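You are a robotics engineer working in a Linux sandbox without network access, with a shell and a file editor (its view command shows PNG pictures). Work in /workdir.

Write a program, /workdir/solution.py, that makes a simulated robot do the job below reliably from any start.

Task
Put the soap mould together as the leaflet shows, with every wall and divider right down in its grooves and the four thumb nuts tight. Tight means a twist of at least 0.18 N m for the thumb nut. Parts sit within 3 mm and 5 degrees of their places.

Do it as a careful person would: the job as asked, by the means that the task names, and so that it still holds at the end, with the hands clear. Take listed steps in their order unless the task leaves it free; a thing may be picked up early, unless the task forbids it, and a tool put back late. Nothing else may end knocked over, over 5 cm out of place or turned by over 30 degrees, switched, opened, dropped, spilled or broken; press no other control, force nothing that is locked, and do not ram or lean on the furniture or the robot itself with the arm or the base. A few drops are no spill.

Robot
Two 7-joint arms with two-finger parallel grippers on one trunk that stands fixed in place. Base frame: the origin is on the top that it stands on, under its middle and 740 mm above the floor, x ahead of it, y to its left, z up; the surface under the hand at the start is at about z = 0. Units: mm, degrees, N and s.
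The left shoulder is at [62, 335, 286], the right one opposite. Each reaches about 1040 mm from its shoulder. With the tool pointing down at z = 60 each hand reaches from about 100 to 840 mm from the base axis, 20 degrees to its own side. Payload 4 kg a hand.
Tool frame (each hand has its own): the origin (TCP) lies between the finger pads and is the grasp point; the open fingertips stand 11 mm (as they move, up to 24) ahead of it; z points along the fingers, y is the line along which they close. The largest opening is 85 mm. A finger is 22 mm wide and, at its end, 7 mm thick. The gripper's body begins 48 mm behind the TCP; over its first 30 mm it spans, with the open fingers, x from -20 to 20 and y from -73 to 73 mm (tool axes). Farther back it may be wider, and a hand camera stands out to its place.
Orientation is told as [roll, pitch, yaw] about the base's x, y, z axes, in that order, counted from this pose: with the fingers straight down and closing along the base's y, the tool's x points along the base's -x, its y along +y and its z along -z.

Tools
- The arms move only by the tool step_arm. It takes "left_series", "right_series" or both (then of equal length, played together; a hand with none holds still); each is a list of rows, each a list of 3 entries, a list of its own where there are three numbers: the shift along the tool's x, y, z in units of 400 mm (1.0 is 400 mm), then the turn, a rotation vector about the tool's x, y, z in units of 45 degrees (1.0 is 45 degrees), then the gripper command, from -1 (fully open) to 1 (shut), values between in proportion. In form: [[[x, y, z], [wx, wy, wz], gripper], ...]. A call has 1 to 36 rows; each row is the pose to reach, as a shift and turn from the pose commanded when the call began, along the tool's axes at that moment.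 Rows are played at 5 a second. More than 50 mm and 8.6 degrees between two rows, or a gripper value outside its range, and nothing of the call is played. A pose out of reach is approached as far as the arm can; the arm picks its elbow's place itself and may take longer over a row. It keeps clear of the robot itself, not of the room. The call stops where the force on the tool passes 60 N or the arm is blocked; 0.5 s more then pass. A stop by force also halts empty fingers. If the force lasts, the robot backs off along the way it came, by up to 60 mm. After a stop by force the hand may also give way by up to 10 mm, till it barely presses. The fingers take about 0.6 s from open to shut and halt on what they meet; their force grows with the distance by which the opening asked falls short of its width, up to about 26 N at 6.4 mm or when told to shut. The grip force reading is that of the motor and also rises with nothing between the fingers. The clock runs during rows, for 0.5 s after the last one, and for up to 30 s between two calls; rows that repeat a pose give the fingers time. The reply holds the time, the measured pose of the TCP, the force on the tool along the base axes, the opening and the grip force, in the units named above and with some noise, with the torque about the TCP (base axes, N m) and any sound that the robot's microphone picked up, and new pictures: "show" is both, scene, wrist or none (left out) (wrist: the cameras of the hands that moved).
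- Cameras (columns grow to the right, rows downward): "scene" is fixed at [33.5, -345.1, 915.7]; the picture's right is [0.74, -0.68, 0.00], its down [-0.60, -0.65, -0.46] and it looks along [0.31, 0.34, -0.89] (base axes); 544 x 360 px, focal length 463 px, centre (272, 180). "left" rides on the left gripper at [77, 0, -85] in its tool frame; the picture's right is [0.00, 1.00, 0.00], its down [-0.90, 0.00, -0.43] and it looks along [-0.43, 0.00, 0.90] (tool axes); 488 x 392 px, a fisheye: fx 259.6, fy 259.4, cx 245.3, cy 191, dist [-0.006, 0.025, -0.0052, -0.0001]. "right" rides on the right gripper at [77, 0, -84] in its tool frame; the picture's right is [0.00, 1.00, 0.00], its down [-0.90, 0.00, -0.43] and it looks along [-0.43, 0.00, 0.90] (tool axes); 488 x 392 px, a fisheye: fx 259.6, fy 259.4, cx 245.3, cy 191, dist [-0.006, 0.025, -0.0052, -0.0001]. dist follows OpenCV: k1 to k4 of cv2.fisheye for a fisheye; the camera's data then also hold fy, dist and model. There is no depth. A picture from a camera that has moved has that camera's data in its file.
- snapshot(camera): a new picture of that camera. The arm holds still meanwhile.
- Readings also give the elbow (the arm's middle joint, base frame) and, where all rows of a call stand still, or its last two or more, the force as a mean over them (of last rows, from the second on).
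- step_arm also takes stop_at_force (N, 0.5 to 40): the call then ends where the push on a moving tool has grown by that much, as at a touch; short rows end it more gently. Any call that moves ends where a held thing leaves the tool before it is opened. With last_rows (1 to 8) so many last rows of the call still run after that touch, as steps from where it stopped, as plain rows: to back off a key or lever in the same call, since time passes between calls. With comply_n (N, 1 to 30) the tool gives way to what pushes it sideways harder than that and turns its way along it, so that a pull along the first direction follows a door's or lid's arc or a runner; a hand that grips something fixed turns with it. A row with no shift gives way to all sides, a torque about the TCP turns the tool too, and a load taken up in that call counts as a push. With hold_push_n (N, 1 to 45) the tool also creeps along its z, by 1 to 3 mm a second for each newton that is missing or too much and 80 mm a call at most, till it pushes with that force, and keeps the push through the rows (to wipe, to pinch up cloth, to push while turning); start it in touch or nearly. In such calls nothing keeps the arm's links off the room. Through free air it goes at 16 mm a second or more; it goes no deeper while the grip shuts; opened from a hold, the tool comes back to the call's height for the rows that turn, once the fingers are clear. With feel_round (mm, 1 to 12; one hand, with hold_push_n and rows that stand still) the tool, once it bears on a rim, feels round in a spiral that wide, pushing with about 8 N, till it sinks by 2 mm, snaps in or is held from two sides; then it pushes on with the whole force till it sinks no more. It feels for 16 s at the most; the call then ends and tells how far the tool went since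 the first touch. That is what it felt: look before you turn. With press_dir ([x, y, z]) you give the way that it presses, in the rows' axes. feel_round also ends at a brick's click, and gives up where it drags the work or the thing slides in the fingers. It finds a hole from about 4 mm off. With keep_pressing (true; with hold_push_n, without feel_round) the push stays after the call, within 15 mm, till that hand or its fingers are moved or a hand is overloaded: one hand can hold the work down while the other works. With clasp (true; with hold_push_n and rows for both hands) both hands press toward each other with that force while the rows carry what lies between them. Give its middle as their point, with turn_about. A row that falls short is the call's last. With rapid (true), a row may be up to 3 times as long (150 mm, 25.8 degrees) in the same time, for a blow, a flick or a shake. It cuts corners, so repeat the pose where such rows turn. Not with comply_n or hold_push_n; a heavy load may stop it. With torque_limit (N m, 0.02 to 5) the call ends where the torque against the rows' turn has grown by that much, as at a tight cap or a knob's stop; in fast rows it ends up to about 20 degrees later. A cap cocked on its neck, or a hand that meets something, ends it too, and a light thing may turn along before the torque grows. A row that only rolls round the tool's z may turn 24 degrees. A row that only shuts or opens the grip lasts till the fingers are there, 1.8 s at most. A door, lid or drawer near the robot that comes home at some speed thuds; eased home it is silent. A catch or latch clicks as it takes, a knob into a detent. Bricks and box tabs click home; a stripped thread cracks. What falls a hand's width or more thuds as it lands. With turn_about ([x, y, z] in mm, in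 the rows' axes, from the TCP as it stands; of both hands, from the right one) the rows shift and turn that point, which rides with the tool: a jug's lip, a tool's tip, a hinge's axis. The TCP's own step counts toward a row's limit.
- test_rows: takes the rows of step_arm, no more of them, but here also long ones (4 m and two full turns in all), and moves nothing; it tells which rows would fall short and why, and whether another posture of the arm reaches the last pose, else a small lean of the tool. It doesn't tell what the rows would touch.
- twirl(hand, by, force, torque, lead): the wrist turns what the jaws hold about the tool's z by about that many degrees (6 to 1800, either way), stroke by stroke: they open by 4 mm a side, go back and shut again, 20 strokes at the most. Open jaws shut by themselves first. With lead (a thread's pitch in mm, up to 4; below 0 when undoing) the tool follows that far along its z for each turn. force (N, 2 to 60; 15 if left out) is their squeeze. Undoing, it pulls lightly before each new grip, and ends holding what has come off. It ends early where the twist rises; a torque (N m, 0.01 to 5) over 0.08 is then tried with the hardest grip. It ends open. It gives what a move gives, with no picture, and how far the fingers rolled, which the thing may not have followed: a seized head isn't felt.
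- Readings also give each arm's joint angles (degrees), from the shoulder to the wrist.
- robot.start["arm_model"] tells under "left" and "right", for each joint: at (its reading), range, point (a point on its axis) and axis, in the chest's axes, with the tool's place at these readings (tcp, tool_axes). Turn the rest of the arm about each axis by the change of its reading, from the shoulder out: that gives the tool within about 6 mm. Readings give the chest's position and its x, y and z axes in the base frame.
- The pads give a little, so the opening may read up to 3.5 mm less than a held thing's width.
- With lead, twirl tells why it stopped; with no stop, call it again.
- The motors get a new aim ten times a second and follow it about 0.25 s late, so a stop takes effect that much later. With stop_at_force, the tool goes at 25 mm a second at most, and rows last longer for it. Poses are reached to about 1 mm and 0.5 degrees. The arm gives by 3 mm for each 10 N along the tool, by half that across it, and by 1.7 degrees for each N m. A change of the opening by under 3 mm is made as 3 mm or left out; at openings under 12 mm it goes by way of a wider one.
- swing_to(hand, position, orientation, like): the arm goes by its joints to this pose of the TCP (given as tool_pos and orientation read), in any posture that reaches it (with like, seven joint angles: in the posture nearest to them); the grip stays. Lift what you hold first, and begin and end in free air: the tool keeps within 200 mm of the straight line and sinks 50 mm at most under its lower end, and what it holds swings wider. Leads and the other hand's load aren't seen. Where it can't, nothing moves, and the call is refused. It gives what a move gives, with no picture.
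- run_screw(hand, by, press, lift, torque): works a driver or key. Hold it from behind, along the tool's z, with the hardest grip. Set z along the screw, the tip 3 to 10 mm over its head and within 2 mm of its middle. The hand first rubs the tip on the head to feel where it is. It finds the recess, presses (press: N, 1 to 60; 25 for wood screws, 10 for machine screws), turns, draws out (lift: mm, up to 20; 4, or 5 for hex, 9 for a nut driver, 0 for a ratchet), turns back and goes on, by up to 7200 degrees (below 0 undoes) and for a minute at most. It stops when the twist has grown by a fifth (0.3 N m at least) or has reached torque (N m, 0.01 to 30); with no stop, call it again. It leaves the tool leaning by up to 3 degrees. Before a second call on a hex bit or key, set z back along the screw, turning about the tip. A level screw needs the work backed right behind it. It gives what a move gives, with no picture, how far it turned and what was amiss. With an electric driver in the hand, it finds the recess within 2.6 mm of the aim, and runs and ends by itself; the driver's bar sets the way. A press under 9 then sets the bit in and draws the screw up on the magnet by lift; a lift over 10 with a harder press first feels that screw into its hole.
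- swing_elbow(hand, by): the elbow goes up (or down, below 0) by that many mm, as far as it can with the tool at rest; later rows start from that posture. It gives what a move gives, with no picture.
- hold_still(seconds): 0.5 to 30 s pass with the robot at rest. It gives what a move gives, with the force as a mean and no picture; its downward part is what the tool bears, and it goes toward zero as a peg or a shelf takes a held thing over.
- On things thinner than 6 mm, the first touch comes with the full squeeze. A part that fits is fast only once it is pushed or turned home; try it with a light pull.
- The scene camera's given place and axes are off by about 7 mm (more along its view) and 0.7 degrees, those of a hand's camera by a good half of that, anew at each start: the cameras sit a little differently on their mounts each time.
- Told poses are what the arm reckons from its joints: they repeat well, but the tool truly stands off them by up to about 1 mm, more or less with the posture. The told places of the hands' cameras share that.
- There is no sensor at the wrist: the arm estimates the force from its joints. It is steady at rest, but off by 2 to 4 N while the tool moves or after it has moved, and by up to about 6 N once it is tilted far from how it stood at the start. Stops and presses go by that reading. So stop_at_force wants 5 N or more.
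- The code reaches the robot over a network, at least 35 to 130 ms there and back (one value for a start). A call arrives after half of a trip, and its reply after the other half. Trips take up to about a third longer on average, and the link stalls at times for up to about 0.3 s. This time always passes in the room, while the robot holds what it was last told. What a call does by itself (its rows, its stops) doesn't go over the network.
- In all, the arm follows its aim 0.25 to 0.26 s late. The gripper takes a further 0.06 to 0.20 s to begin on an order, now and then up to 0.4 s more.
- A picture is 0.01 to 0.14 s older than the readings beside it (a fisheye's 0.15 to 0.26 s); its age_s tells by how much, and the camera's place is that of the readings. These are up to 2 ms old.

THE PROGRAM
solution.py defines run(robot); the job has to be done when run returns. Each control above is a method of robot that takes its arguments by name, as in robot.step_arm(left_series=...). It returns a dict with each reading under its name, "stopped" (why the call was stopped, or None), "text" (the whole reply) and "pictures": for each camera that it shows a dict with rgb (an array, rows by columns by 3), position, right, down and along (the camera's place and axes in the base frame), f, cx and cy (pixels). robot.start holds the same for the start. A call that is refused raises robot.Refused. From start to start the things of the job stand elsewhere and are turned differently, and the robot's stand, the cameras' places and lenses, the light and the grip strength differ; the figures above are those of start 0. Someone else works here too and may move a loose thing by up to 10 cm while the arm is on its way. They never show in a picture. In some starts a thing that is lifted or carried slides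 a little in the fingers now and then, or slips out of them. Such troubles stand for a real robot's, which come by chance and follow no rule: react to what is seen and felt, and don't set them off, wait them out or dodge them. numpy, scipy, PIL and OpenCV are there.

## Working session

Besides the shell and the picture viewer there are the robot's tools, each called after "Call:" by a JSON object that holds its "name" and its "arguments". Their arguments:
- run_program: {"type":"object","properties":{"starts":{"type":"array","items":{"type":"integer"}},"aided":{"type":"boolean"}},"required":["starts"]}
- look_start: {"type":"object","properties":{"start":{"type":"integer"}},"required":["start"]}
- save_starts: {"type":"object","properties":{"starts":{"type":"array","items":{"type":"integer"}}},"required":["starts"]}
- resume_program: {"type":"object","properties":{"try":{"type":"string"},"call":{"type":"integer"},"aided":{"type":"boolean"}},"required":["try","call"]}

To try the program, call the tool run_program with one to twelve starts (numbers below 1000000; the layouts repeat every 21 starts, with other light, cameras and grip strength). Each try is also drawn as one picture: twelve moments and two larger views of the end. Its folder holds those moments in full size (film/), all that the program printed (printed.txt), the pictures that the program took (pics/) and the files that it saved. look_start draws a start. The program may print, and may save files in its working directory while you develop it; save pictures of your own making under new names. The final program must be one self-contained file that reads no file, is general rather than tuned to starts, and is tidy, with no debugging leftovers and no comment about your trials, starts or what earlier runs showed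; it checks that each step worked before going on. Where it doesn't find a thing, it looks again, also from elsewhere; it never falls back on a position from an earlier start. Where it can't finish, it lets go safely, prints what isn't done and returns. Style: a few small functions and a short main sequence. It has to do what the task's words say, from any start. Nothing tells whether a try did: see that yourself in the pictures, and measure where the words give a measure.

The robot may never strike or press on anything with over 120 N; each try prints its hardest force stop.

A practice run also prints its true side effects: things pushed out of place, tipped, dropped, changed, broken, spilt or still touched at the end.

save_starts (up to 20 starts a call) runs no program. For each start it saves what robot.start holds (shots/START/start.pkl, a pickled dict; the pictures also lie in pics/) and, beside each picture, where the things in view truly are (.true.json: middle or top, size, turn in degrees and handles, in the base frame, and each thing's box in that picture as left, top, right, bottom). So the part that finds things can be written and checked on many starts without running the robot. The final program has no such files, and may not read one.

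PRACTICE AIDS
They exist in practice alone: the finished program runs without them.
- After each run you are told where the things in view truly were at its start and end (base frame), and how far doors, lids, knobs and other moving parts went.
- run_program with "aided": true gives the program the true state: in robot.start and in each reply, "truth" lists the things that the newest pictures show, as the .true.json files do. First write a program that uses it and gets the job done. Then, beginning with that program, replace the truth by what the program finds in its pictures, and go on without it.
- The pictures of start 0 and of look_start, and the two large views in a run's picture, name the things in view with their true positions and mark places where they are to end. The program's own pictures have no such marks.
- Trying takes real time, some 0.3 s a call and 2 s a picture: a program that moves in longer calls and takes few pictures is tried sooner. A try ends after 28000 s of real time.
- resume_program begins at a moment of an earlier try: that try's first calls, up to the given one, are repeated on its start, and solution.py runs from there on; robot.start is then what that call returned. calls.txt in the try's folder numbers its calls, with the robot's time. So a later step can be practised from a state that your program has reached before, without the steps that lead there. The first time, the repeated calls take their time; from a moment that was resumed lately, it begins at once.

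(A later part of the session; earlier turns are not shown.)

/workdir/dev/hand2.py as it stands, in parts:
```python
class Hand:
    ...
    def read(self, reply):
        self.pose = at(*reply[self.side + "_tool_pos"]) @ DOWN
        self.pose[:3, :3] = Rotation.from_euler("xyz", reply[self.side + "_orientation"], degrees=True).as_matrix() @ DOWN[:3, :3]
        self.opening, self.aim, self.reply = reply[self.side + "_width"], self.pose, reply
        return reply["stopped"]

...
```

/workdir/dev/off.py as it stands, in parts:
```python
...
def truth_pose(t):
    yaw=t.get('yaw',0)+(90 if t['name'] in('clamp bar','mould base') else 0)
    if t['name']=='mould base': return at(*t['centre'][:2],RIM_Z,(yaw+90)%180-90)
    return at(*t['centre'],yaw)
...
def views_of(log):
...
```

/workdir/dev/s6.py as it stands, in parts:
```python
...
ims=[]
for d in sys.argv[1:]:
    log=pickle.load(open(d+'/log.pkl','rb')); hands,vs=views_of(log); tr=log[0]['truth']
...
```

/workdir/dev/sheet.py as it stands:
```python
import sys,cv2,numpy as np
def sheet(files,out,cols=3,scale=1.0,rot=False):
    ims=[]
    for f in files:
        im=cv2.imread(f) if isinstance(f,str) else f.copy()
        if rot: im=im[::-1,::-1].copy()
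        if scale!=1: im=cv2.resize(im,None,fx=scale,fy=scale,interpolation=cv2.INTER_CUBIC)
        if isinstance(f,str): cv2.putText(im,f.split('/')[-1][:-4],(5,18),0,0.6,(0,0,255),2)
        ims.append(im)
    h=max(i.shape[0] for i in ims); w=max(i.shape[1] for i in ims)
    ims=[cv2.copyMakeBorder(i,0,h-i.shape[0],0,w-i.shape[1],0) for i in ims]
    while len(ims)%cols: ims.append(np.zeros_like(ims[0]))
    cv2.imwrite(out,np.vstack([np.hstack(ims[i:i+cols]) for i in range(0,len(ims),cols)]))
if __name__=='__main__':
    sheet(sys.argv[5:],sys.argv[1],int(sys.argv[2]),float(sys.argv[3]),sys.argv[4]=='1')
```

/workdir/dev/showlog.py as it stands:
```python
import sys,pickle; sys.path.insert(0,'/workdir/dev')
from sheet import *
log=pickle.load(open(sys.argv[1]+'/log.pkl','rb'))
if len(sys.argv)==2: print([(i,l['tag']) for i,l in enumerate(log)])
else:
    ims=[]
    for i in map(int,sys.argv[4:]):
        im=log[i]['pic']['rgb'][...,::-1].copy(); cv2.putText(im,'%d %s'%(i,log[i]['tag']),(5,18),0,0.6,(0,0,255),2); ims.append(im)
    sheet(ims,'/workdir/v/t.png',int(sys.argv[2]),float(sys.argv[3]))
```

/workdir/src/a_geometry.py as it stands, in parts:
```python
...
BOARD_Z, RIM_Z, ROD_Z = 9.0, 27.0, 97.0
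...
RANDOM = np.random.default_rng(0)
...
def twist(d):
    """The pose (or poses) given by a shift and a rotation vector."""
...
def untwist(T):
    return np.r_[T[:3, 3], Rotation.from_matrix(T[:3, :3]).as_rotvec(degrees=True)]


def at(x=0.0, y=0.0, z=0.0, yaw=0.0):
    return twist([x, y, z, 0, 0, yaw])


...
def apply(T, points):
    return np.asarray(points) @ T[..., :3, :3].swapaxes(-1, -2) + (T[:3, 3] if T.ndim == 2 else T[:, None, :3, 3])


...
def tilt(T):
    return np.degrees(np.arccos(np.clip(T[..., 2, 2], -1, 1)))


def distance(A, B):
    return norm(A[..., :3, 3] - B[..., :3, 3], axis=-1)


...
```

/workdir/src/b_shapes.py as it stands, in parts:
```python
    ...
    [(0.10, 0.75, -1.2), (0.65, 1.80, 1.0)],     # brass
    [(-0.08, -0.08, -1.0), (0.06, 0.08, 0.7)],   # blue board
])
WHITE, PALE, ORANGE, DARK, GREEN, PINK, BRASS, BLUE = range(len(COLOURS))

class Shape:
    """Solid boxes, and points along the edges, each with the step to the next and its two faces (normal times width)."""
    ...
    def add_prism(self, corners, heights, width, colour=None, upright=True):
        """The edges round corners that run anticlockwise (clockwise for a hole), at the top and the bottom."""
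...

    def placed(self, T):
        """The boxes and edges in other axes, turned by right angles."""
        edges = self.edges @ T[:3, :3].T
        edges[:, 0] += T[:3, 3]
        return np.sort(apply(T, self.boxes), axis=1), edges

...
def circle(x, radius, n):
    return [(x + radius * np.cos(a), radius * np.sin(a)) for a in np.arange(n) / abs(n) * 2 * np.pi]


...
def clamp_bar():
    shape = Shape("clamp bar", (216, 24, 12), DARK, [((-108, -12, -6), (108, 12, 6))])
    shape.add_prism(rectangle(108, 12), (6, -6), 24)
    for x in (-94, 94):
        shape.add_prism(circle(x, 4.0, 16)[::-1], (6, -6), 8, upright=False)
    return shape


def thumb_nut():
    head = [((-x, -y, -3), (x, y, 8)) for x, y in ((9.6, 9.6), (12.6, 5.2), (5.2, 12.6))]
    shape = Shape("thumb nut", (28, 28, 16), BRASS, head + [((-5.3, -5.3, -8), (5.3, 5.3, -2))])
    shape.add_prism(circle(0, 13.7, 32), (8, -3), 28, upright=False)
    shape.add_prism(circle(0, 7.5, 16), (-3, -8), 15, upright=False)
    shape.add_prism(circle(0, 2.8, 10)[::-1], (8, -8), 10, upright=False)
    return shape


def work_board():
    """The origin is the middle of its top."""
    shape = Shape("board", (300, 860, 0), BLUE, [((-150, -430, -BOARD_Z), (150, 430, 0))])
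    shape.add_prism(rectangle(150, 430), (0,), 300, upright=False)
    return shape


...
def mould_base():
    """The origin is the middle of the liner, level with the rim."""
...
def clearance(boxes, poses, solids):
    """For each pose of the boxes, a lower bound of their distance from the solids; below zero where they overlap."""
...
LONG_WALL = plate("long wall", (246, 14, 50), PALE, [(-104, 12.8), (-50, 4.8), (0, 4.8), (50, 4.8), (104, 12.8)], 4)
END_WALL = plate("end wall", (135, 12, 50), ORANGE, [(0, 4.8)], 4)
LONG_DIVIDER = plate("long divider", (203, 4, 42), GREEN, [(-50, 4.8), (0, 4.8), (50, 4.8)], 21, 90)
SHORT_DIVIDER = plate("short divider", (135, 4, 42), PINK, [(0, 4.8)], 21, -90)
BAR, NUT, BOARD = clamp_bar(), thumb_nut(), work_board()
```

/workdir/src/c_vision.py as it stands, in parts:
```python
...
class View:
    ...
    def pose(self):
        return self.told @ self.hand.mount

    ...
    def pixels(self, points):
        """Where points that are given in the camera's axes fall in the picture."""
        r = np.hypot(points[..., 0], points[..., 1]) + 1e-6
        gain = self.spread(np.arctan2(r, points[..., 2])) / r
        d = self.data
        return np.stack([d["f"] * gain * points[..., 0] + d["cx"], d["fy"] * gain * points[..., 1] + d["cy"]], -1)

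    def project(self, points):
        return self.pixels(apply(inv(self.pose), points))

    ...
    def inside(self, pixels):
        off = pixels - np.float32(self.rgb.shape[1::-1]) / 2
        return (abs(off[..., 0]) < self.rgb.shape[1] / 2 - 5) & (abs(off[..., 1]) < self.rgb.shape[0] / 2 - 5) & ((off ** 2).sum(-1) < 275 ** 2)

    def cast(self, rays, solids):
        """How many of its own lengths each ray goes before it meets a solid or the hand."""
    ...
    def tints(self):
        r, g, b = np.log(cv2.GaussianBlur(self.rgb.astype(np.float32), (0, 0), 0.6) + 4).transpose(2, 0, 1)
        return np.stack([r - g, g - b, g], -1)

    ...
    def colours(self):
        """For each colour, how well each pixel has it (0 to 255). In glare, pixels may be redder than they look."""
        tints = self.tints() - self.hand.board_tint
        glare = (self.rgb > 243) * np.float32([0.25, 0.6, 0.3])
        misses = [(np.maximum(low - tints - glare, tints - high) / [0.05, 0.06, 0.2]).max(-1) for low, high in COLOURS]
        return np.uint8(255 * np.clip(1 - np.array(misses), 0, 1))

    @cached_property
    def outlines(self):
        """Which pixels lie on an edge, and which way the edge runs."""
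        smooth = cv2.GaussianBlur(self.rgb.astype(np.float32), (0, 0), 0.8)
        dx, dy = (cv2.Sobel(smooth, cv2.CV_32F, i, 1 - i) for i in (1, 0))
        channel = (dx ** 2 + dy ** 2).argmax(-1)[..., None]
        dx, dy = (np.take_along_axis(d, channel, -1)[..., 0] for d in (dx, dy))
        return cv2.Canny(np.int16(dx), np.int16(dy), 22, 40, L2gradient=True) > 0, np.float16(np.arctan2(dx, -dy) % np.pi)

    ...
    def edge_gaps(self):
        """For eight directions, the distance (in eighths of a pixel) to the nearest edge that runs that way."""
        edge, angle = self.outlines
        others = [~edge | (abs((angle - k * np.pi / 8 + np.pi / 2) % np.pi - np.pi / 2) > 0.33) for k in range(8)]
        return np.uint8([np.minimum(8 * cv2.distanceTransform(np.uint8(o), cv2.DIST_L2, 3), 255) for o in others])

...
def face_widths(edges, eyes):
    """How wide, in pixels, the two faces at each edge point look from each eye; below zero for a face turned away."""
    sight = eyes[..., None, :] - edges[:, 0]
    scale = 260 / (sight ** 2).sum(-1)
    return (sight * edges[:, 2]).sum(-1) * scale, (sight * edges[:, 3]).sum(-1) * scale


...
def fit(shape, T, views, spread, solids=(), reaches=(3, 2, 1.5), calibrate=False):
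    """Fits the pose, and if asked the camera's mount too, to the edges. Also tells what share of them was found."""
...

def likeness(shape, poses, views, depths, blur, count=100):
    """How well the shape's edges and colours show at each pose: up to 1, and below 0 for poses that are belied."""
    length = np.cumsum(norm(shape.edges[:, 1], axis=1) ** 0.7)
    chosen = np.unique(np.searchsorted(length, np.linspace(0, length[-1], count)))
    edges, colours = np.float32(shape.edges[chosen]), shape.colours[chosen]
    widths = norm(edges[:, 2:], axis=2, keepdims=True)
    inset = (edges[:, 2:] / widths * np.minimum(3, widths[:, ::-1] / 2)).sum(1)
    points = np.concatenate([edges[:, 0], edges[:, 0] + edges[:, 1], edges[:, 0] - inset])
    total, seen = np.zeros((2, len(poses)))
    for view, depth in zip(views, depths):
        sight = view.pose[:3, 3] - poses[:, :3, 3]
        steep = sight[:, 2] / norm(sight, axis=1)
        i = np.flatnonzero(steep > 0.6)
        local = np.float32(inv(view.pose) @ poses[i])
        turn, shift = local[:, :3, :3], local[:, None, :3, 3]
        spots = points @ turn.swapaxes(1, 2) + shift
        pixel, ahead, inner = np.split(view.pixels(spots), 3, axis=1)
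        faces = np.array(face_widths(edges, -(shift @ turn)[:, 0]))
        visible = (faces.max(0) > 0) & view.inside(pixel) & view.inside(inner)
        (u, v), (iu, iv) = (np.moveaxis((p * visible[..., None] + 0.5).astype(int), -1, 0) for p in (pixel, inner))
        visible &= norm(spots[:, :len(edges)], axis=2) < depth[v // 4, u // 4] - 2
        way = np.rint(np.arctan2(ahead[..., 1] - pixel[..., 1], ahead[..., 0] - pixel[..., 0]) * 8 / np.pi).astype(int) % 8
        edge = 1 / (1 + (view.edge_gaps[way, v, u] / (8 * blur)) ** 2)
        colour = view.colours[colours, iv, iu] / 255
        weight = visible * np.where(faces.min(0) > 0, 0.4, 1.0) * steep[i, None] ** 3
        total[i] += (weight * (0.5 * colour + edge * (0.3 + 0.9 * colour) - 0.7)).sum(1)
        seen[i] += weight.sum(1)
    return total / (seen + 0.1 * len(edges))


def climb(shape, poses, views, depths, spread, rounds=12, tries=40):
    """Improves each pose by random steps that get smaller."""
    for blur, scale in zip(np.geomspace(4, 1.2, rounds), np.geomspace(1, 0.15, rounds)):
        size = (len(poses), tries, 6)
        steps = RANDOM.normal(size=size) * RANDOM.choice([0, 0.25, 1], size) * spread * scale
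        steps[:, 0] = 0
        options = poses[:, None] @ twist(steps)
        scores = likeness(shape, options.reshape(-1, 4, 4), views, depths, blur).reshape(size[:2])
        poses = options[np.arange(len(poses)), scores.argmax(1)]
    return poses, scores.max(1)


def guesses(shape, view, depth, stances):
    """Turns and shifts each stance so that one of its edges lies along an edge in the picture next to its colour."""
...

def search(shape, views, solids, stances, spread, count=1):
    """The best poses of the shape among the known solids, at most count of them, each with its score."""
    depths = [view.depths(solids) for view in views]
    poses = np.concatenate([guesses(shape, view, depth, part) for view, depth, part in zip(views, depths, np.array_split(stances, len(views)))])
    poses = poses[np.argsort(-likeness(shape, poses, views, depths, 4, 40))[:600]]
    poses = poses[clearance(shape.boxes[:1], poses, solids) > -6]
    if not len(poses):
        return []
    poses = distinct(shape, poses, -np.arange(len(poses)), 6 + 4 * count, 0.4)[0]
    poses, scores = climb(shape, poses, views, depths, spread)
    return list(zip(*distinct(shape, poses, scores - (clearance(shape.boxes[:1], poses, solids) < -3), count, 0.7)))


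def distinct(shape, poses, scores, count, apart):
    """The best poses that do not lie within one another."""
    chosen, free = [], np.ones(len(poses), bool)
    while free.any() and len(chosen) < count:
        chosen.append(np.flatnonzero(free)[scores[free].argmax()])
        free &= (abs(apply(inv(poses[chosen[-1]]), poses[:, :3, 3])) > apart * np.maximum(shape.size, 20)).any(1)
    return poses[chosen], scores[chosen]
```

View /workdir/v/t.png

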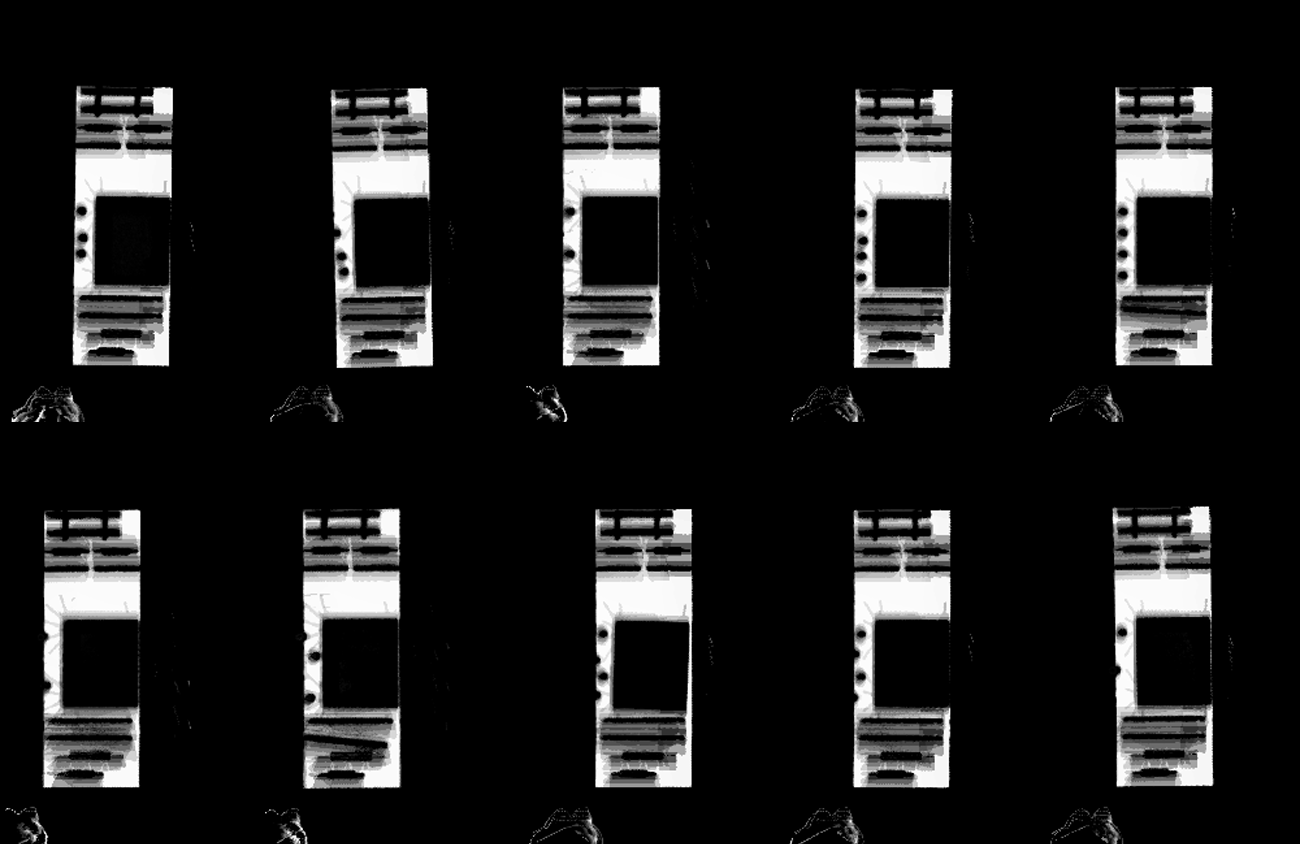

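```bash
cd /workdir; python3 - <<'E'
p='src/b_shapes.py'; s=open(p).read()
a=s.index('def work_board'); b=s.index('RODS =')
s=s[:a]+s[b:]
s=s.replace("BAR, NUT, BOARD = clamp_bar(), thumb_nut(), work_board()","BAR, NUT = clamp_bar(), thumb_nut()")
s=s.replace('''    def placed(self, T):''','''    def lowest(self, poses):
        """The height of the lowest point at each pose."""
        up = poses[..., 2, :3]
        return poses[..., 2, 3] + (up @ self.boxes.mean(1).T - abs(up) @ np.ptp(self.boxes, axis=1).T / 2).min(-1)

    def placed(self, T):''')
open(p,'w').write(s)
p='src/c_vision.py'; s=open(p).read()
a=s.index('def likeness'); b=s.index('def climb')
s=s[:a]+'''def likeness(shape, poses, views, depths, blur, count=100):
    """How well the shape's edges and colours show at each pose: up to 1, and below 0 for poses that are belied."""
    length = np.cumsum(norm(shape.edges[:, 1], axis=1) ** 0.7)
    chosen = np.unique(np.searchsorted(length, np.linspace(0, length[-1], count)))
    edges, colours = np.float32(shape.edges[chosen]), shape.colours[chosen]
    widths = norm(edges[:, 2:], axis=2, keepdims=True)
    inset = (edges[:, 2:] / widths * np.minimum(3, widths[:, ::-1] / 2)).sum(1)
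    points = np.concatenate([edges[:, 0], edges[:, 0] + edges[:, 1], edges[:, 0] - inset])
    total, seen = np.zeros((2, len(poses)))
    for view, depth in zip(views, depths):
        sight = view.pose[:3, 3] - poses[:, :3, 3]
        steep = sight[:, 2] / norm(sight, axis=1)
        i = np.flatnonzero(steep > 0.6)
        local = np.float32(inv(view.pose) @ poses[i])
        turn, shift = local[:, :3, :3], local[:, None, :3, 3]
        spots = points @ turn.swapaxes(1, 2) + shift
        pixel, ahead, inner = np.split(view.pixels(spots), 3, axis=1)
        outer = pixel + (pixel - inner) * 3 / (norm(pixel - inner, axis=2, keepdims=True) + 1e-6)
        faces = np.array(face_widths(edges, -(shift @ turn)[:, 0]))
        visible, border = (faces.max(0) > 0) & view.inside(pixel) & view.inside(inner), faces.min(0) < 0
        (u, v), (iu, iv), (ou, ov) = (np.moveaxis((p * visible[..., None] + 0.5).astype(int), -1, 0) for p in (pixel, inner, outer))
        visible &= norm(spots[:, :len(edges)], axis=2) < depth[v // 4, u // 4] - 2
        way = np.rint(np.arctan2(ahead[..., 1] - pixel[..., 1], ahead[..., 0] - pixel[..., 0]) * 8 / np.pi).astype(int) % 8
        edge = 1 / (1 + (view.edge_gaps[way, v, u] / (8 * blur)) ** 2)
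        colour, beyond = view.colours[colours, iv, iu] / 255, view.colours[colours, ov, ou] / 255 * border
        weight = visible * np.where(border, 1.0, 0.4) * steep[i, None] ** 3
        total[i] += (weight * (0.5 * colour + edge * (0.3 + 0.9 * colour) - BW * beyond - 0.7)).sum(1)
        seen[i] += weight.sum(1)
    return total / (seen + 0.1 * len(edges))


BW = 0.3


'''+s[b:]
a=s.index('def search'); b=s.index('def distinct')
s=s[:a]+'''def standing(shape, count=4000):
    """Stances of a part as it is laid out, and how far a guess at its pose may be off."""
    height = 19 if shape is BAR else BOARD_Z
    return np.tile(at(z=height + shape.size[2] / 2), (count, 1, 1)), np.array([shape.size[0] / 12 + 2, 3, 0, 0, 0, 400 / shape.size[0]])


def tumbled(shape, count=16000):
    """Stances of a part that has fallen: on any side, level or leaning, on the table, the board or the mould."""
    leaning, reach = RANDOM.random(count) < 0.5, 400 / shape.size[0]
    roll = RANDOM.choice([0, 90, -90, 180], count) + leaning * RANDOM.uniform(-45, 45, count)
    pitch = leaning * (RANDOM.random(count) < 0.6) * RANDOM.normal(0, 5 * reach if shape is not NUT else 0, count)
    stances = twist(np.outer(pitch, np.eye(6)[4])) @ twist(np.outer(roll, np.eye(6)[3]))
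    floors = [0, BOARD_Z, BOARD_Z, BOARD_Z, 20, RIM_Z, 50, 71]
    stances[:, 2, 3] = RANDOM.choice(floors, count) - shape.lowest(stances)
    return stances, np.array([shape.size[0] / 12 + 2, 4, 4, 12, reach, reach])


def search(shape, views, solids, stances, spread, count=1, area=None):
    """The best poses of the shape among the known solids and in the area, at most count of them, each with its score."""
    def unlikely(poses, depth):
        outside = False if area is None else (abs(apply(inv(area[1]), poses[:, :3, 3])) > area[0].size / 2 + 70)[:, :2].any(1)
        return (clearance(shape.boxes[:1], poses, solids) < -depth) | (shape.lowest(poses) < -depth) | outside

    depths = [view.depths(solids) for view in views]
    poses = np.concatenate([guesses(shape, view, depth, part) for view, depth, part in zip(views, depths, np.array_split(stances, len(views)))])
    poses = poses[np.argsort(-likeness(shape, poses, views, depths, 4, 40))[:1000]]
    poses = poses[~unlikely(poses, 6)]
    if not len(poses):
        return []
    poses = distinct(shape, poses, -np.arange(len(poses)), 8 + 4 * count, 0.4)[0]
    poses, scores = climb(shape, poses, views, depths, spread)
    return list(zip(*distinct(shape, poses, scores - unlikely(poses, 3), count, 0.7)))


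def find_board(views):
    """The board is the rectangle round the blue that shows at its height. Also gives the points where it is bare."""
    grid = np.stack(np.meshgrid(np.arange(0, 800, 4.0), np.arange(-600, 700, 4.0), [BOARD_Z]), -1)[:, :, 0]
    blue, seen = np.zeros((2, *grid.shape[:2]))
    for view in views:
        pixel, sight = view.project(grid), view.pose[:3, 3] - grid
        visible = view.inside(pixel) & (sight[..., 2] > 0.6 * norm(sight, axis=2))
        u, v = np.moveaxis((pixel * visible[..., None] + 0.5).astype(int), -1, 0)
        visible &= np.isinf(view.depths([])[v // 4, u // 4])
        blue, seen = blue + visible * view.colours[BLUE, v, u] / 255, seen + visible
    mask = cv2.morphologyEx(np.uint8(blue > 0.4 * seen), cv2.MORPH_OPEN, np.ones((3, 3)))
    _, labels, stats, _ = cv2.connectedComponentsWithStats(cv2.morphologyEx(mask, cv2.MORPH_CLOSE, np.ones((13, 13))))
    middle, size, yaw = cv2.minAreaRect(np.float32(grid[labels == 1 + stats[1:, 4].argmax()][:, :2]))
    half = np.r_[size, 0] / 2 + [2, 2, BOARD_Z / 2]
    bare = grid[cv2.erode(np.uint8(blue > 0.6 * seen), np.ones((21, 21))) > 0]
    return (Shape("board", 2 * half, BLUE, [(-half, half)]), at(*middle, BOARD_Z / 2, yaw)), bare


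'''+s[b:]
open(p,'w').write(s)
E
cat > dev/s1.py <<'E'
exec(open('/workdir/dev/off.py').read())
BW=float(sys.argv[1])
for d in sys.argv[2:]:
    log=pickle.load(open(d+'/log.pkl','rb')); hands,vs=views_of(log); tr=log[0]['truth']
    sv=[v for v in vs if v.tag=='survey']; t0=time.time()
    B=mould_base(); board,bare=find_board(sv)
    (base,sc),=search(B,sv,[],np.tile(at(z=RIM_Z),(1500,1,1)),np.array([10,10,0,0,0,4.]),1,board)
    tb=truth_pose([t for t in tr if t['name']=='mould base'][0]); out='%s base %s %.2f %.1fs'%(d,untwist(inv(tb)@base)[[0,1]],sc,time.time()-t0)
    for side in hands:
        base,q=fit(B,base,[v for v in vs if v.tag=='cal' and v.side==side],(20,20,0,0,0,10),reaches=(12,8,5,3,2,1.5),calibrate=True)
    print(out,len(bare))
    for s,n in ((LONG_WALL,2),(END_WALL,2),(LONG_DIVIDER,1),(SHORT_DIVIDER,3),(BAR,2),(NUT,4)):
        t0=time.time(); res=search(s,sv,[(B,base)],*(tumbled(s) if s is NUT else standing(s)),n+1,board); out=''
        for T,sc in res:
            t=min([t for t in tr if t['name']==s.name],key=lambda t:distance(truth_pose(t),T)); e=untwist(inv(truth_pose(t))@T)
            out+=' [%.2f %s]'%(sc,'%.0f %.0f %.0f'%(e[0],e[1],abs(e[5])) if s is not NUT else '%.0f t%d/%d'%(norm(e[:3]),tilt(T),t['tilt']))
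        print('  %-14s %.1fs'%(s.name,time.time()-t0),out)
E
(python3 dev/s1.py 0.3 runs/010_start{0,2,3,4,6} > v/o1.txt &  python3 dev/s1.py 0.3 runs/010_start{7,9,14,18,19} > v/o2.txt; wait; cat v/o1.txt v/o2.txt)
```

```text
runs/010_start0 base [2.23 7.54] 0.56 4.0s 724
  long wall      2.8s  [0.39 0 1 0] [0.21 156 -120 89] [0.16 -52 1 1]
  end wall       2.3s  [0.35 1 -1 0] [0.33 1 1 180] [-0.01 86 476 90]
  long divider   2.0s  [0.31 0 1 180] [-0.30 156 -6 176]
  short divider  3.6s  [0.51 1 2 0] [0.37 -1 -0 1] [0.37 -0 -1 1] [-0.02 19 333 89]
  clamp bar      2.8s  [0.62 -0 -1 0] [0.60 -0 -1 180] [0.15 182 407 90]
  thumb nut      5.2s  [0.34 1 t6/0] [0.31 2 t10/0] [0.30 3 t10/0] [0.17 7 t8/90] [0.14 408 t77/90]
runs/010_start2 base [-3.32 -0.45] 0.63 3.9s 719
  long wall      2.9s  [0.39 1 0 0] [0.27 157 -244 90] [0.04 -51 -0 180]
  end wall       2.4s  [0.39 2 0 0] [0.31 0 -1 0] [-0.15 65 -717 180]
  long divider   2.0s  [0.30 -0 0 0] [-0.43 102 -19 166]
  short divider  3.3s  [0.55 -1 -0 0] [0.38 -2 -0 0] [0.35 -1 0 179] [-0.11 17 334 90]
  clamp bar      2.7s  [0.65 -2 -0 0] [0.64 -2 -0 180] [0.20 178 245 90]
  thumb nut      3.8s  [0.32 1 t0/0] [0.31 1 t5/0] [0.28 1 t2/0] [0.27 5 t166/0]
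runs/010_start3 base [2.88 1.9 ] 0.55 3.8s 742
  long wall      2.7s  [0.30 -1 -0 0] [0.26 165 -196 90] [0.22 -1 0 180]
  end wall       2.5s  [0.43 1 1 0] [0.20 0 -2 1] [-0.18 58 -718 180]
  long divider   1.9s  [0.21 -1 -0 0] [-0.36 151 6 5]
  short divider  3.2s  [0.43 -2 0 180] [0.35 1 1 1] [0.33 1 2 0] [-0.22 15 -319 90]
  clamp bar      3.0s  [0.60 1 2 0] [0.57 1 2 180] [0.03 172 416 90]
  thumb nut      3.6s  [0.20 4 t42/44] [0.15 3 t128/50] [0.07 8 t174/0] [0.01 4 t21/0]
runs/010_start4 base [0.25 3.23] 0.48 4.0s 684
  long wall      3.0s  [0.36 1 1 0] [0.36 1 2 1] [0.21 163 -309 90]
  end wall       2.4s  [0.38 -0 -2 0] [0.18 2 1 0] [-0.15 65 -720 0]
  long divider   1.9s  [0.11 1 1 0] [-0.42 -0 -15 11]
  short divider  3.3s  [0.50 1 3 180] [0.32 -1 -1 179] [0.30 -1 -1 0] [-0.17 48 326 90]
  clamp bar      2.9s  [0.61 -1 -1 180] [0.60 -1 -1 180] [-0.07 178 416 90]
  thumb nut      4.4s  [0.27 4 t44/44] [0.22 3 t2/0] [0.16 4 t36/0] [0.12 4 t6/0] [0.00 91 t180/0]
runs/010_start6 base [ 0.4  -1.52] 0.53 4.1s 766
  long wall      2.9s  [0.40 -1 0 0] [0.35 -0 0 0] [0.08 155 -264 90]
  end wall       2.5s  [0.38 0 1 0] [0.34 -0 -1 0] [-0.20 116 -703 179]
  long divider   2.0s  [0.25 -1 -0 180] [-0.28 152 -8 5]
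  short divider  3.5s  [0.49 -2 0 0] [0.33 -1 0 179] [0.30 -0 -0 179] [-0.11 -1 -343 91]
  clamp bar      2.9s  [0.63 -1 -0 0] [0.63 -2 -0 0] [-0.04 178 452 90]
  thumb nut      3.5s  [0.34 1 t3/0] [0.31 1 t7/0] [0.28 1 t2/0] [0.24 2 t10/0]
runs/010_start7 base [3.16 3.11] 0.43 4.0s 662
  long wall      2.8s  [0.30 1 -0 180] [0.30 159 -267 90] [0.25 158 -57 90]
  end wall       2.4s  [0.28 2 -1 0] [0.28 1 0 0] [-0.18 114 -703 179]
  long divider   2.1s  [0.27 0 -0 1] [-0.30 154 8 6]
  short divider  3.2s  [0.46 0 0 0] [0.26 -2 -0 1] [0.25 -2 -0 180] [-0.35 -4 23 157]
  clamp bar      3.0s  [0.58 -3 1 180] [0.57 -4 -0 0] [0.20 177 254 90]
  thumb nut      3.9s  [0.34 1 t4/0] [0.33 1 t4/0] [0.29 2 t6/0] [0.24 2 t14/0]
runs/010_start9 base [-1.3   2.64] 0.32 3.9s 667
  long wall      2.9s  [0.43 -0 0 0] [0.32 1 -0 1] [0.24 157 -344 91]
  end wall       2.5s  [0.32 2 2 1] [0.30 0 -1 0] [-0.16 76 -706 180]
  long divider   2.0s  [0.31 -0 -0 180] [-0.35 153 18 12]
  short divider  3.5s  [0.49 -1 1 180] [0.35 -2 -1 180] [0.34 -1 -1 1] [-0.07 123 -329 90]
  clamp bar      2.8s  [0.62 -1 -1 0] [0.61 -2 -1 180] [-0.03 178 264 92]
  thumb nut      4.0s  [0.44 2 t51/52] [0.34 1 t8/0] [0.32 1 t8/0] [0.24 1 t88/90]
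runs/010_start14 base [-4.22  1.64] 0.54 3.8s 711
  long wall      2.9s  [0.40 -0 -0 0] [0.30 -1 -1 180] [0.27 157 -139 90]
  end wall       2.3s  [0.33 1 1 0] [0.32 -0 -1 0] [-0.16 65 -709 180]
  long divider   2.0s  [0.31 -0 -1 0] [-0.30 155 -8 4]
  short divider  3.2s  [0.54 -1 0 1] [0.32 -2 -1 179] [0.28 -2 0 0] [-0.31 42 321 90]
  clamp bar      2.8s  [0.59 -2 0 0] [0.58 -2 0 0] [0.13 180 410 90]
  thumb nut      4.2s  [0.35 1 t3/0] [0.34 1 t2/0] [0.29 0 t5/0] [0.24 2 t9/13]
runs/010_start18 base [-1.27  3.88] 0.39 4.3s 655
  long wall      2.8s  [0.35 -1 0 0] [0.28 -1 0 180] [0.28 163 -126 90]
  end wall       2.3s  [0.45 -1 -1 0] [0.22 3 1 0] [-0.15 65 -718 179]
  long divider   1.8s  [0.26 -1 0 180] [-0.41 -100 -14 16]
  short divider  3.1s  [0.48 -1 1 0] [0.37 -0 -1 0] [0.33 -2 -1 180] [-0.35 3 -309 90]
  clamp bar      2.9s  [0.56 -2 -1 0] [0.54 -2 -1 180] [-0.03 172 376 90]
  thumb nut      4.6s  [0.41 6 t166/15] [0.39 1 t41/41] [0.19 1 t9/0] [0.03 3 t9/0] [0.00 138 t179/0]
runs/010_start19 base [-0.55  2.18] 0.66 4.0s 772
  long wall      3.0s  [0.40 0 1 0] [0.39 -0 1 0] [0.23 158 -112 90]
  end wall       2.5s  [0.38 -2 -1 0] [0.37 2 0 1] [-0.18 58 -713 180]
  long divider   2.0s  [0.32 1 1 180] [-0.31 155 -8 6]
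  short divider  3.2s  [0.55 1 1 1] [0.37 3 1 0] [0.35 2 1 180] [-0.31 -3 24 23]
  clamp bar      2.9s  [0.65 1 0 0] [0.63 2 -0 180] [0.10 176 409 90]
  thumb nut      3.9s  [0.42 3 t6/0] [0.40 1 t1/0] [0.36 3 t9/0] [0.35 3 t8/0]
```

```bash
cd /workdir; python3 - <<'E'
p='src/c_vision.py'; s=open(p).read()
a=s.index('def search'); b=s.index('def find_board')
s=s[:a]+'''def distinct(shape, poses, count):
    """The first poses that differ clearly from one another."""
    marks, chosen = apply(poses, np.diag([0, 0, 20]) if shape is NUT else np.diag(shape.size / 2)), []
    free = np.ones(len(poses), bool)
    while free.any() and len(chosen) < count:
        chosen.append(free.argmax())
        free &= norm(marks - marks[chosen[-1]], axis=2).max(1) > 15
    return poses[chosen]


def search(shape, views, solids, stances, spread, near, count=1):
    """Up to count poses of the shape among the known solids, with their scores. Near tells which poses may be."""
    def possible(poses, depth):
        others = solids + [(shape, T) for T, _ in found]
        return near(poses) & (clearance(shape.boxes[:1], poses, others) > -depth) & (shape.lowest(poses) > -depth)

    found, depths = [], [view.depths(solids) for view in views]
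    poses = np.concatenate([guesses(shape, view, depth, part) for view, depth, part in zip(views, depths, np.array_split(stances, len(views)))])
    poses = poses[near(poses)]
    poses = poses[np.argsort(-likeness(shape, poses, views, depths, 4, 40))[:800 * count]]
    while len(found) < count and len(poses := poses[possible(poses, 6)]):
        best, scores = climb(shape, distinct(shape, poses, 12), views, depths, spread)
        scores -= ~possible(best, 3)
        found.append((best[scores.argmax()], scores.max()))
    return found


'''+s[b:]
s=s[:s.index('def distinct(shape, poses, scores')].rstrip()+'\n'
s=s.replace('BW * beyond','0.3 * beyond').replace('BW = 0.3\n\n\n','')
open(p,'w').write(s)
p='dev/s1.py'; s=open(p).read()
s=s.replace("BW=float(sys.argv[1])\n","").replace("sys.argv[2:]","sys.argv[1:]").replace("1,board)","near)",1).replace("n+1,board","near,n+1")
s=s.replace("board,bare=find_board(sv)","board,bare=find_board(sv); near=lambda P:(abs(apply(inv(at(-75)@board[1]),P[:,:3,3]))<board[0].size/2+70)[:,:2].all(1)")
open(p,'w').write(s)
E
(python3 dev/s1.py runs/010_start{0,2,3,4,6} > v/o1.txt &  python3 dev/s1.py runs/010_start{7,9,14,18,19} > v/o2.txt; wait; cat v/o1.txt v/o2.txt | grep -v "bar\|end wall\|long div")
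```

```text
runs/010_start0 base [1.5  7.54] 0.58 4.4s 724
  long wall      4.2s  [0.40 -1 1 0] [0.38 1 1 0] [0.03 -236 196 3]
  short divider  6.1s  [0.51 1 2 0] [0.37 -1 -0 0] [0.36 -0 -1 1] [-0.50 1 2 179]
  thumb nut      9.3s  [0.34 1 t5/0] [0.32 2 t2/0] [0.31 2 t8/0] [0.13 4 t161/90] [0.08 245 t86/0]
runs/010_start2 base [-3.34 -0.58] 0.63 4.0s 719
  long wall      3.9s  [0.39 1 0 0] [0.23 1 0 1] [0.02 245 -214 177]
  short divider  6.2s  [0.54 -1 0 0] [0.38 -2 -0 0] [0.36 -1 0 1] [-0.45 -1 -0 0]
  thumb nut      10.6s  [0.31 1 t5/0] [0.31 1 t2/0] [0.31 5 t178/0] [0.26 1 t2/0] [-0.69 1 t1/0]
runs/010_start3 base [2.95 1.66] 0.56 4.1s 742
  long wall      3.6s  [0.29 -1 -0 0] [0.26 -1 1 0] [-0.01 -10 -656 0]
  short divider  5.8s  [0.42 -2 0 0] [0.34 1 1 0] [0.33 1 1 1] [-0.59 -2 0 0]
  thumb nut      9.2s  [0.22 6 t56/50] [0.15 3 t126/44] [0.06 9 t174/0] [0.05 8 t174/0] [-0.12 19 t47/44]
runs/010_start4 base [0.04 3.06] 0.48 4.0s 684
  long wall      3.6s  [0.37 1 1 0] [0.36 1 2 0] [0.03 -246 229 18]
  short divider  5.5s  [0.50 -0 3 180] [0.32 -1 -1 179] [0.30 -1 -1 0] [-0.50 1 3 180]
  thumb nut      9.5s  [0.25 5 t45/44] [0.22 2 t7/0] [0.18 4 t166/0] [0.12 3 t149/0] [-0.06 12 t3/44]
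runs/010_start6 base [ 0.39 -1.53] 0.53 4.2s 766
  long wall      4.4s  [0.40 -1 -0 0] [0.35 -1 0 0] [-0.03 -250 189 2]
  short divider  5.7s  [0.49 -2 0 1] [0.34 -1 -0 0] [0.31 -1 -0 179] [-0.52 -2 0 0]
  thumb nut      10.0s  [0.33 1 t6/0] [0.32 2 t5/0] [0.27 1 t3/0] [0.22 6 t166/0] [-0.67 1 t9/0]
runs/010_start7 base [3.08 3.05] 0.44 4.4s 662
  long wall      4.5s  [0.34 1 0 0] [0.32 0 0 0] [-0.03 -245 187 179]
  short divider  6.2s  [0.45 0 -0 1] [0.26 -2 -0 1] [0.25 -2 1 1] [-0.54 0 0 0]
  thumb nut      9.8s  [0.32 6 t171/0] [0.33 2 t3/0] [0.27 2 t3/0] [0.22 8 t135/0] [-0.68 6 t172/0]
runs/010_start9 base [-0.9  3. ] 0.33 4.2s 667
  long wall      4.1s  [0.42 -0 -0 0] [0.33 0 -0 1] [0.03 -257 188 1]
  short divider  6.2s  [0.49 -1 1 180] [0.34 -1 -1 1] [0.34 -2 -1 0] [-0.51 -1 1 180]
  thumb nut      10.4s  [0.32 1 t1/0] [0.44 2 t49/52] [0.31 1 t0/0] [0.24 3 t100/90] [-0.67 1 t3/0]
runs/010_start14 base [-4.51  2.01] 0.54 4.1s 711
  long wall      3.9s  [0.40 -0 -0 0] [0.39 -1 -0 0] [-0.01 -255 179 1]
  short divider  5.5s  [0.54 0 0 1] [0.32 -2 -1 179] [0.27 -3 0 180] [-0.46 -1 0 179]
  thumb nut      10.5s  [0.36 1 t3/0] [0.33 1 t2/0] [0.26 5 t178/0] [0.25 1 t15/13] [-0.66 1 t1/0]
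runs/010_start18 base [-1.38  4.18] 0.40 4.2s 655
  long wall      3.7s  [0.36 -1 1 0] [0.35 -1 0 0] [0.02 -241 217 159]
  short divider  5.4s  [0.48 -1 1 0] [0.36 -0 -1 180] [0.33 -2 -2 180] [-0.52 -1 1 0]
  thumb nut      9.0s  [0.39 5 t160/15] [0.38 1 t39/41] [0.19 1 t2/0] [0.01 2 t7/0] [-0.60 2 t16/15]
runs/010_start19 base [-0.46  2.13] 0.66 4.4s 772
  long wall      4.2s  [0.40 0 1 0] [0.40 0 1 0] [-0.05 -10 -659 1]
  short divider  5.8s  [0.54 0 1 1] [0.36 2 1 180] [0.34 2 1 0] [-0.46 0 1 1]
  thumb nut      9.8s  [0.42 3 t5/0] [0.43 2 t1/0] [0.36 2 t4/0] [0.35 2 t1/0] [-0.59 3 t7/0]
```

```bash
cd /workdir; python3 dev/showlog.py runs/009_start2 | cut -c1-900; cat > dev/s3.py <<'E'
exec(open('/workdir/dev/off.py').read())
ims=[]
for d in sys.argv[1:]:
    log=pickle.load(open(d+'/log.pkl','rb')); hands,vs=views_of(log); tr=log[0]['truth']
    B=mould_base(); base=truth_pose([t for t in tr if t['name']=='mould base'][0])
    for side in hands: base,q=fit(B,base,[v for v in vs if v.tag=='cal' and v.side==side],(20,20,0,0,0,10),reaches=(12,8,5,3,2,1.5),calibrate=True)
    for t in [t for t in tr if t['name']=='thumb nut' and t['tilt']==0][:2]:
        T=at(*t['centre']); c=[]
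        for v in vs:
            if v.tag not in('survey','cal'): continue
            p=v.project(T[None,:3,3])[0]
            if not (30<p[0]<458 and 30<p[1]<362) or v.cast(T[None,:3,3]-v.pose[:3,3],[])[0]<1: continue
            c.append((distance(T,v.pose),v,p))
        c.sort(key=lambda a:a[0]); c=(c*3)[:5]
        for _,v,p in c:
            u,w=np.int32(p); im=v.rgb[w-25:w+25,u-25:u+25,::-1]; col=v.colours[BRASS][w-25:w+25,u-25:u+25]; e=np.uint8(v.outlines[0][w-25:w+25,u-25:u+25])*255
            ims+= [cv2.resize(im,None,fx=3,fy=3,interpolation=cv2.INTER_CUBIC), cv2.resize(np.dstack([e,col,col]),None,fx=3,fy=3,interpolation=0)]
            q=v.project(apply(T,[[8,0,8],[0,8,8],[-8,0,8]])).round().astype(int); print(v.rgb[q[:,1],q[:,0]].mean(0).round(),(v.tints()-v.hand.board_tint)[q[:,1],q[:,0]].mean(0),end='; ')
        print()
sheet(ims,'v/t.png',10,1)
E
python3 dev/s3.py runs/010_start{3,4,18}
```

```text
[(0, 'cal'), (1, 'cal'), (2, 'cal'), (3, 'cal'), (4, 'pre nut'), (5, 'hover nut'), (6, 'grip nut'), (7, 'over rod'), (8, 'on rod'), (9, 'twirled'), (10, 'twirled'), (11, 'pre nut'), (12, 'hover nut'), (13, 'grip nut'), (14, 'over rod'), (15, 'on rod'), (16, 'twirled')]
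[255. 255. 255.] [0.13 0.03 0.75]; [232. 227. 221.] [0.11 0.04 0.59]; [213. 169.  66.] [0.36 0.94 0.34]; [255. 255. 255.] [0.09 0.01 0.7 ]; [242. 244. 227.] [0.12 0.1  0.7 ]; 
[255. 254. 249.] [0.09 0.03 0.7 ]; [159. 121.  43.] [ 0.35  0.98 -0.02]; [254. 255. 254.] [0.13 0.03 0.75]; [255. 252. 245.] [0.1  0.04 0.69]; [179. 146.  54.] [0.34 0.98 0.19]; 
[255. 254. 216.] [0.06 0.13 0.86]; [162. 113.  33.] [0.41 1.12 0.07]; [217. 198. 101.] [0.19 0.67 0.59]; [148. 104.  31.] [ 0.4   1.08 -0.02]; [254. 253. 242.] [0.11 0.05 0.83]; 
[253. 251. 243.] [ 0.07 -0.01  0.85]; [252. 253. 240.] [0.1  0.07 0.83]; [225. 220. 138.] [0.12 0.48 0.69]; [174. 136.  49.] [0.32 0.92 0.16]; [255. 249. 230.] [0.08 0.05 0.84]; 
[241. 242. 244.] [0.15 0.04 0.79]; [227. 228. 229.] [0.15 0.05 0.69]; [215. 183.  77.] [0.31 0.88 0.52]; [248. 248. 247.] [0.16 0.06 0.77]; [168. 140.  64.] [0.31 0.65 0.06]; 
[248. 249. 248.] [0.16 0.06 0.77]; [231. 232. 180.] [0.15 0.3  0.75]; [153. 125.  46.] [0.35 0.97 0.1 ]; [255. 255. 254.] [0.16 0.05 0.84]; [220. 221. 206.] [0.15 0.12 0.66]; 
```

View /workdir/v/t.png

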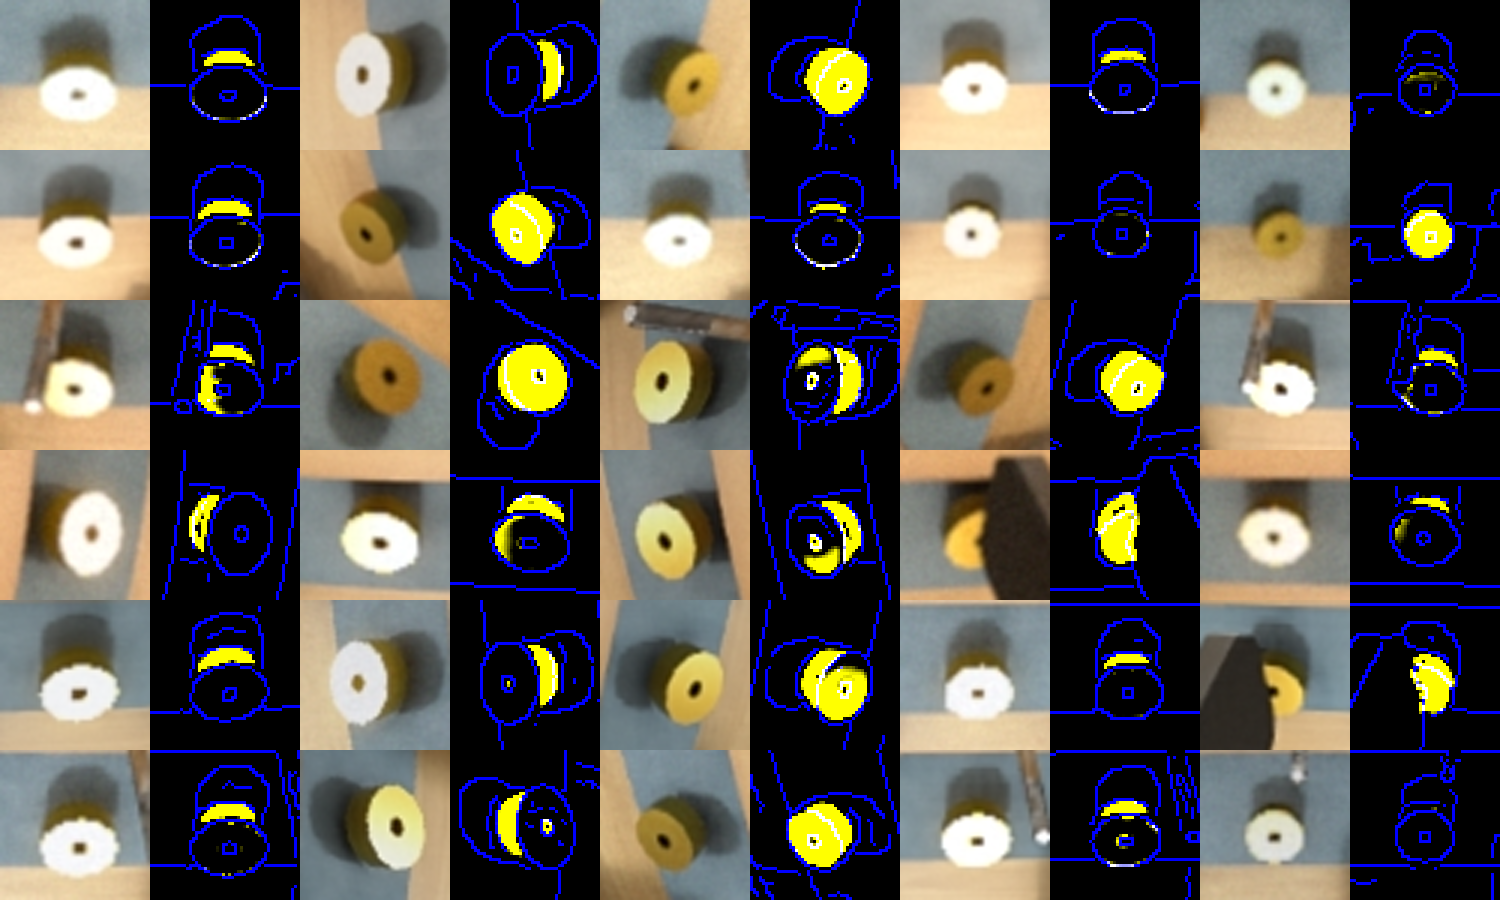

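```bash
cd /workdir; python3 - <<'E'
p='src/b_shapes.py'; s=open(p).read()
s=s.replace('''    shape.add_prism(circle(0, 13.7, 32), (8, -3), 28, upright=False)
    shape.add_prism(circle(0, 7.5, 16), (-3, -8), 15, upright=False)
    shape.add_prism(circle(0, 2.8, 10)[::-1], (8, -8), 10, upright=False)
''','''    shape.add_prism(circle(0, 7.5, 16), (-8,), -15, upright=False)
    shape.edges[:, 3] = 4 * shape.edges[:, 3] - (0, 0, 5)  # from above, the head hides the collar
    shape.add_prism(circle(0, 13.7, 32), (8, -3), 28, upright=False)
    shape.add_prism(circle(0, 2.8, 10)[::-1], (8,), 10, upright=False)
    shape.edges[-10:, 3] = shape.edges[-10:, 2]
''')
s=s.replace('''# blue board
''','''# blue board
    [(0.00, -0.08, 0.5), (0.35, 0.80, 2.0)],     # brass that mirrors the light
''').replace("BRASS, BLUE = ","BRASS, BLUE, SHINE = ")
open(p,'w').write(s)
p='src/c_vision.py'; s=open(p).read()
s=s.replace("[0.25, 0.6, 0.3]","[0.25, 0.3, 0.3]").replace('''        return np.uint8(255 * np.clip(1 - np.array(misses), 0, 1))
''','''        misses[BRASS] = np.minimum(misses[BRASS], np.maximum(misses[SHINE], 0.25))
        return np.uint8(255 * np.clip(1 - np.array(misses[:SHINE]), 0, 1))
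''').replace("view.colours[colours, ov, ou] / 255 * border","(view.colours[colours, ov, ou] > 200) & border")
open(p,'w').write(s)
p='dev/s1.py'; s=open(p).read()
s=s.replace("[(B,base)],*","[(B,base),board],*").replace("for s,n in ((LONG_WALL,2),(END_WALL,2),(LONG_DIVIDER,1),(SHORT_DIVIDER,3),(BAR,2),(NUT,4)):","for s,n in ((LONG_WALL,2),(NUT,4)):")
open(p,'w').write(s)
E
(python3 dev/s1.py runs/010_start{0,2,3,4,6} > v/o1.txt &  python3 dev/s1.py runs/010_start{7,9,14,18,19} > v/o2.txt; wait; cat v/o1.txt v/o2.txt | grep -v "bar\|end wall\|long div")
```

```text
runs/010_start0 base [1.5  7.54] 0.58 4.3s 724
  long wall      4.6s  [0.37 1 1 0] [0.36 -1 1 0] [0.04 -237 196 3]
  thumb nut      10.4s  [0.54 3 t11/0] [0.53 1 t7/0] [0.50 1 t4/0] [0.43 2 t97/90] [-0.44 4 t5/0]
runs/010_start2 base [-3.41 -0.37] 0.63 4.2s 719
  long wall      3.6s  [0.36 1 0 0] [0.30 1 0 0] [0.03 247 -214 176]
  thumb nut      10.5s  [0.60 1 t1/0] [0.55 1 t2/0] [0.51 1 t6/0] [0.51 1 t2/0] [-0.44 2 t3/0]
runs/010_start3 base [2.64 1.62] 0.56 4.3s 742
  long wall      3.7s  [0.33 -1 0 0] [0.28 -1 0 0] [-0.04 -217 198 173]
  thumb nut      9.5s  [0.38 4 t50/50] [0.39 3 t7/0] [0.36 2 t42/44] [0.33 5 t27/0] [-0.63 6 t25/0]
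runs/010_start4 base [0.03 3.15] 0.49 4.3s 684
  long wall      4.5s  [0.35 0 2 0] [0.34 2 1 0] [0.01 -14 -659 0]
  thumb nut      10.2s  [0.49 4 t3/0] [0.43 4 t28/0] [0.42 4 t41/44] [0.39 0 t12/0] [0.13 17 t88/0]
runs/010_start6 base [ 0.51 -1.28] 0.53 4.4s 766
  long wall      4.9s  [0.36 -0 0 0] [0.32 -0 0 0] [-0.02 -253 188 177]
  thumb nut      11.0s  [0.62 1 t7/0] [0.59 2 t3/0] [0.56 1 t1/0] [0.48 1 t12/0] [-0.40 2 t5/0]
runs/010_start7 base [3.07 2.96] 0.44 4.4s 662
  long wall      4.5s  [0.34 1 0 0] [0.32 0 0 0] [-0.06 -196 187 179]
  thumb nut      10.8s  [0.61 1 t3/0] [0.55 3 t5/0] [0.53 2 t2/0] [0.46 2 t5/0] [-0.40 2 t12/0]
runs/010_start9 base [-1.64  2.84] 0.34 4.3s 667
  long wall      4.0s  [0.39 0 -0 0] [0.32 0 -1 0] [0.00 -260 191 179]
  thumb nut      10.5s  [0.67 0 t5/0] [0.58 1 t4/0] [0.58 2 t50/52] [0.40 2 t80/90] [-0.33 1 t3/0]
runs/010_start14 base [-4.25  1.66] 0.54 4.4s 711
  long wall      3.4s  [0.39 -1 -1 0] [0.26 -1 -1 180] [0.01 -256 178 0]
  thumb nut      10.4s  [0.61 1 t1/0] [0.61 1 t13/13] [0.59 1 t3/0] [0.58 1 t1/0] [-0.38 1 t14/13]
runs/010_start18 base [-1.35  4.14] 0.41 4.5s 655
  long wall      4.2s  [0.37 -1 0 0] [0.37 -1 0 0] [-0.01 -213 196 1]
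  thumb nut      10.3s  [0.60 2 t15/15] [0.55 1 t37/41] [0.39 2 t13/0] [0.38 4 t6/0] [-0.40 2 t14/15]
runs/010_start19 base [-0.45  2.13] 0.67 4.4s 772
  long wall      4.6s  [0.39 0 1 0] [0.38 0 1 0] [-0.04 -246 183 0]
  thumb nut      10.6s  [0.67 1 t4/0] [0.63 2 t5/0] [0.61 1 t0/0] [0.59 2 t0/0] [-0.35 1 t6/0]
```

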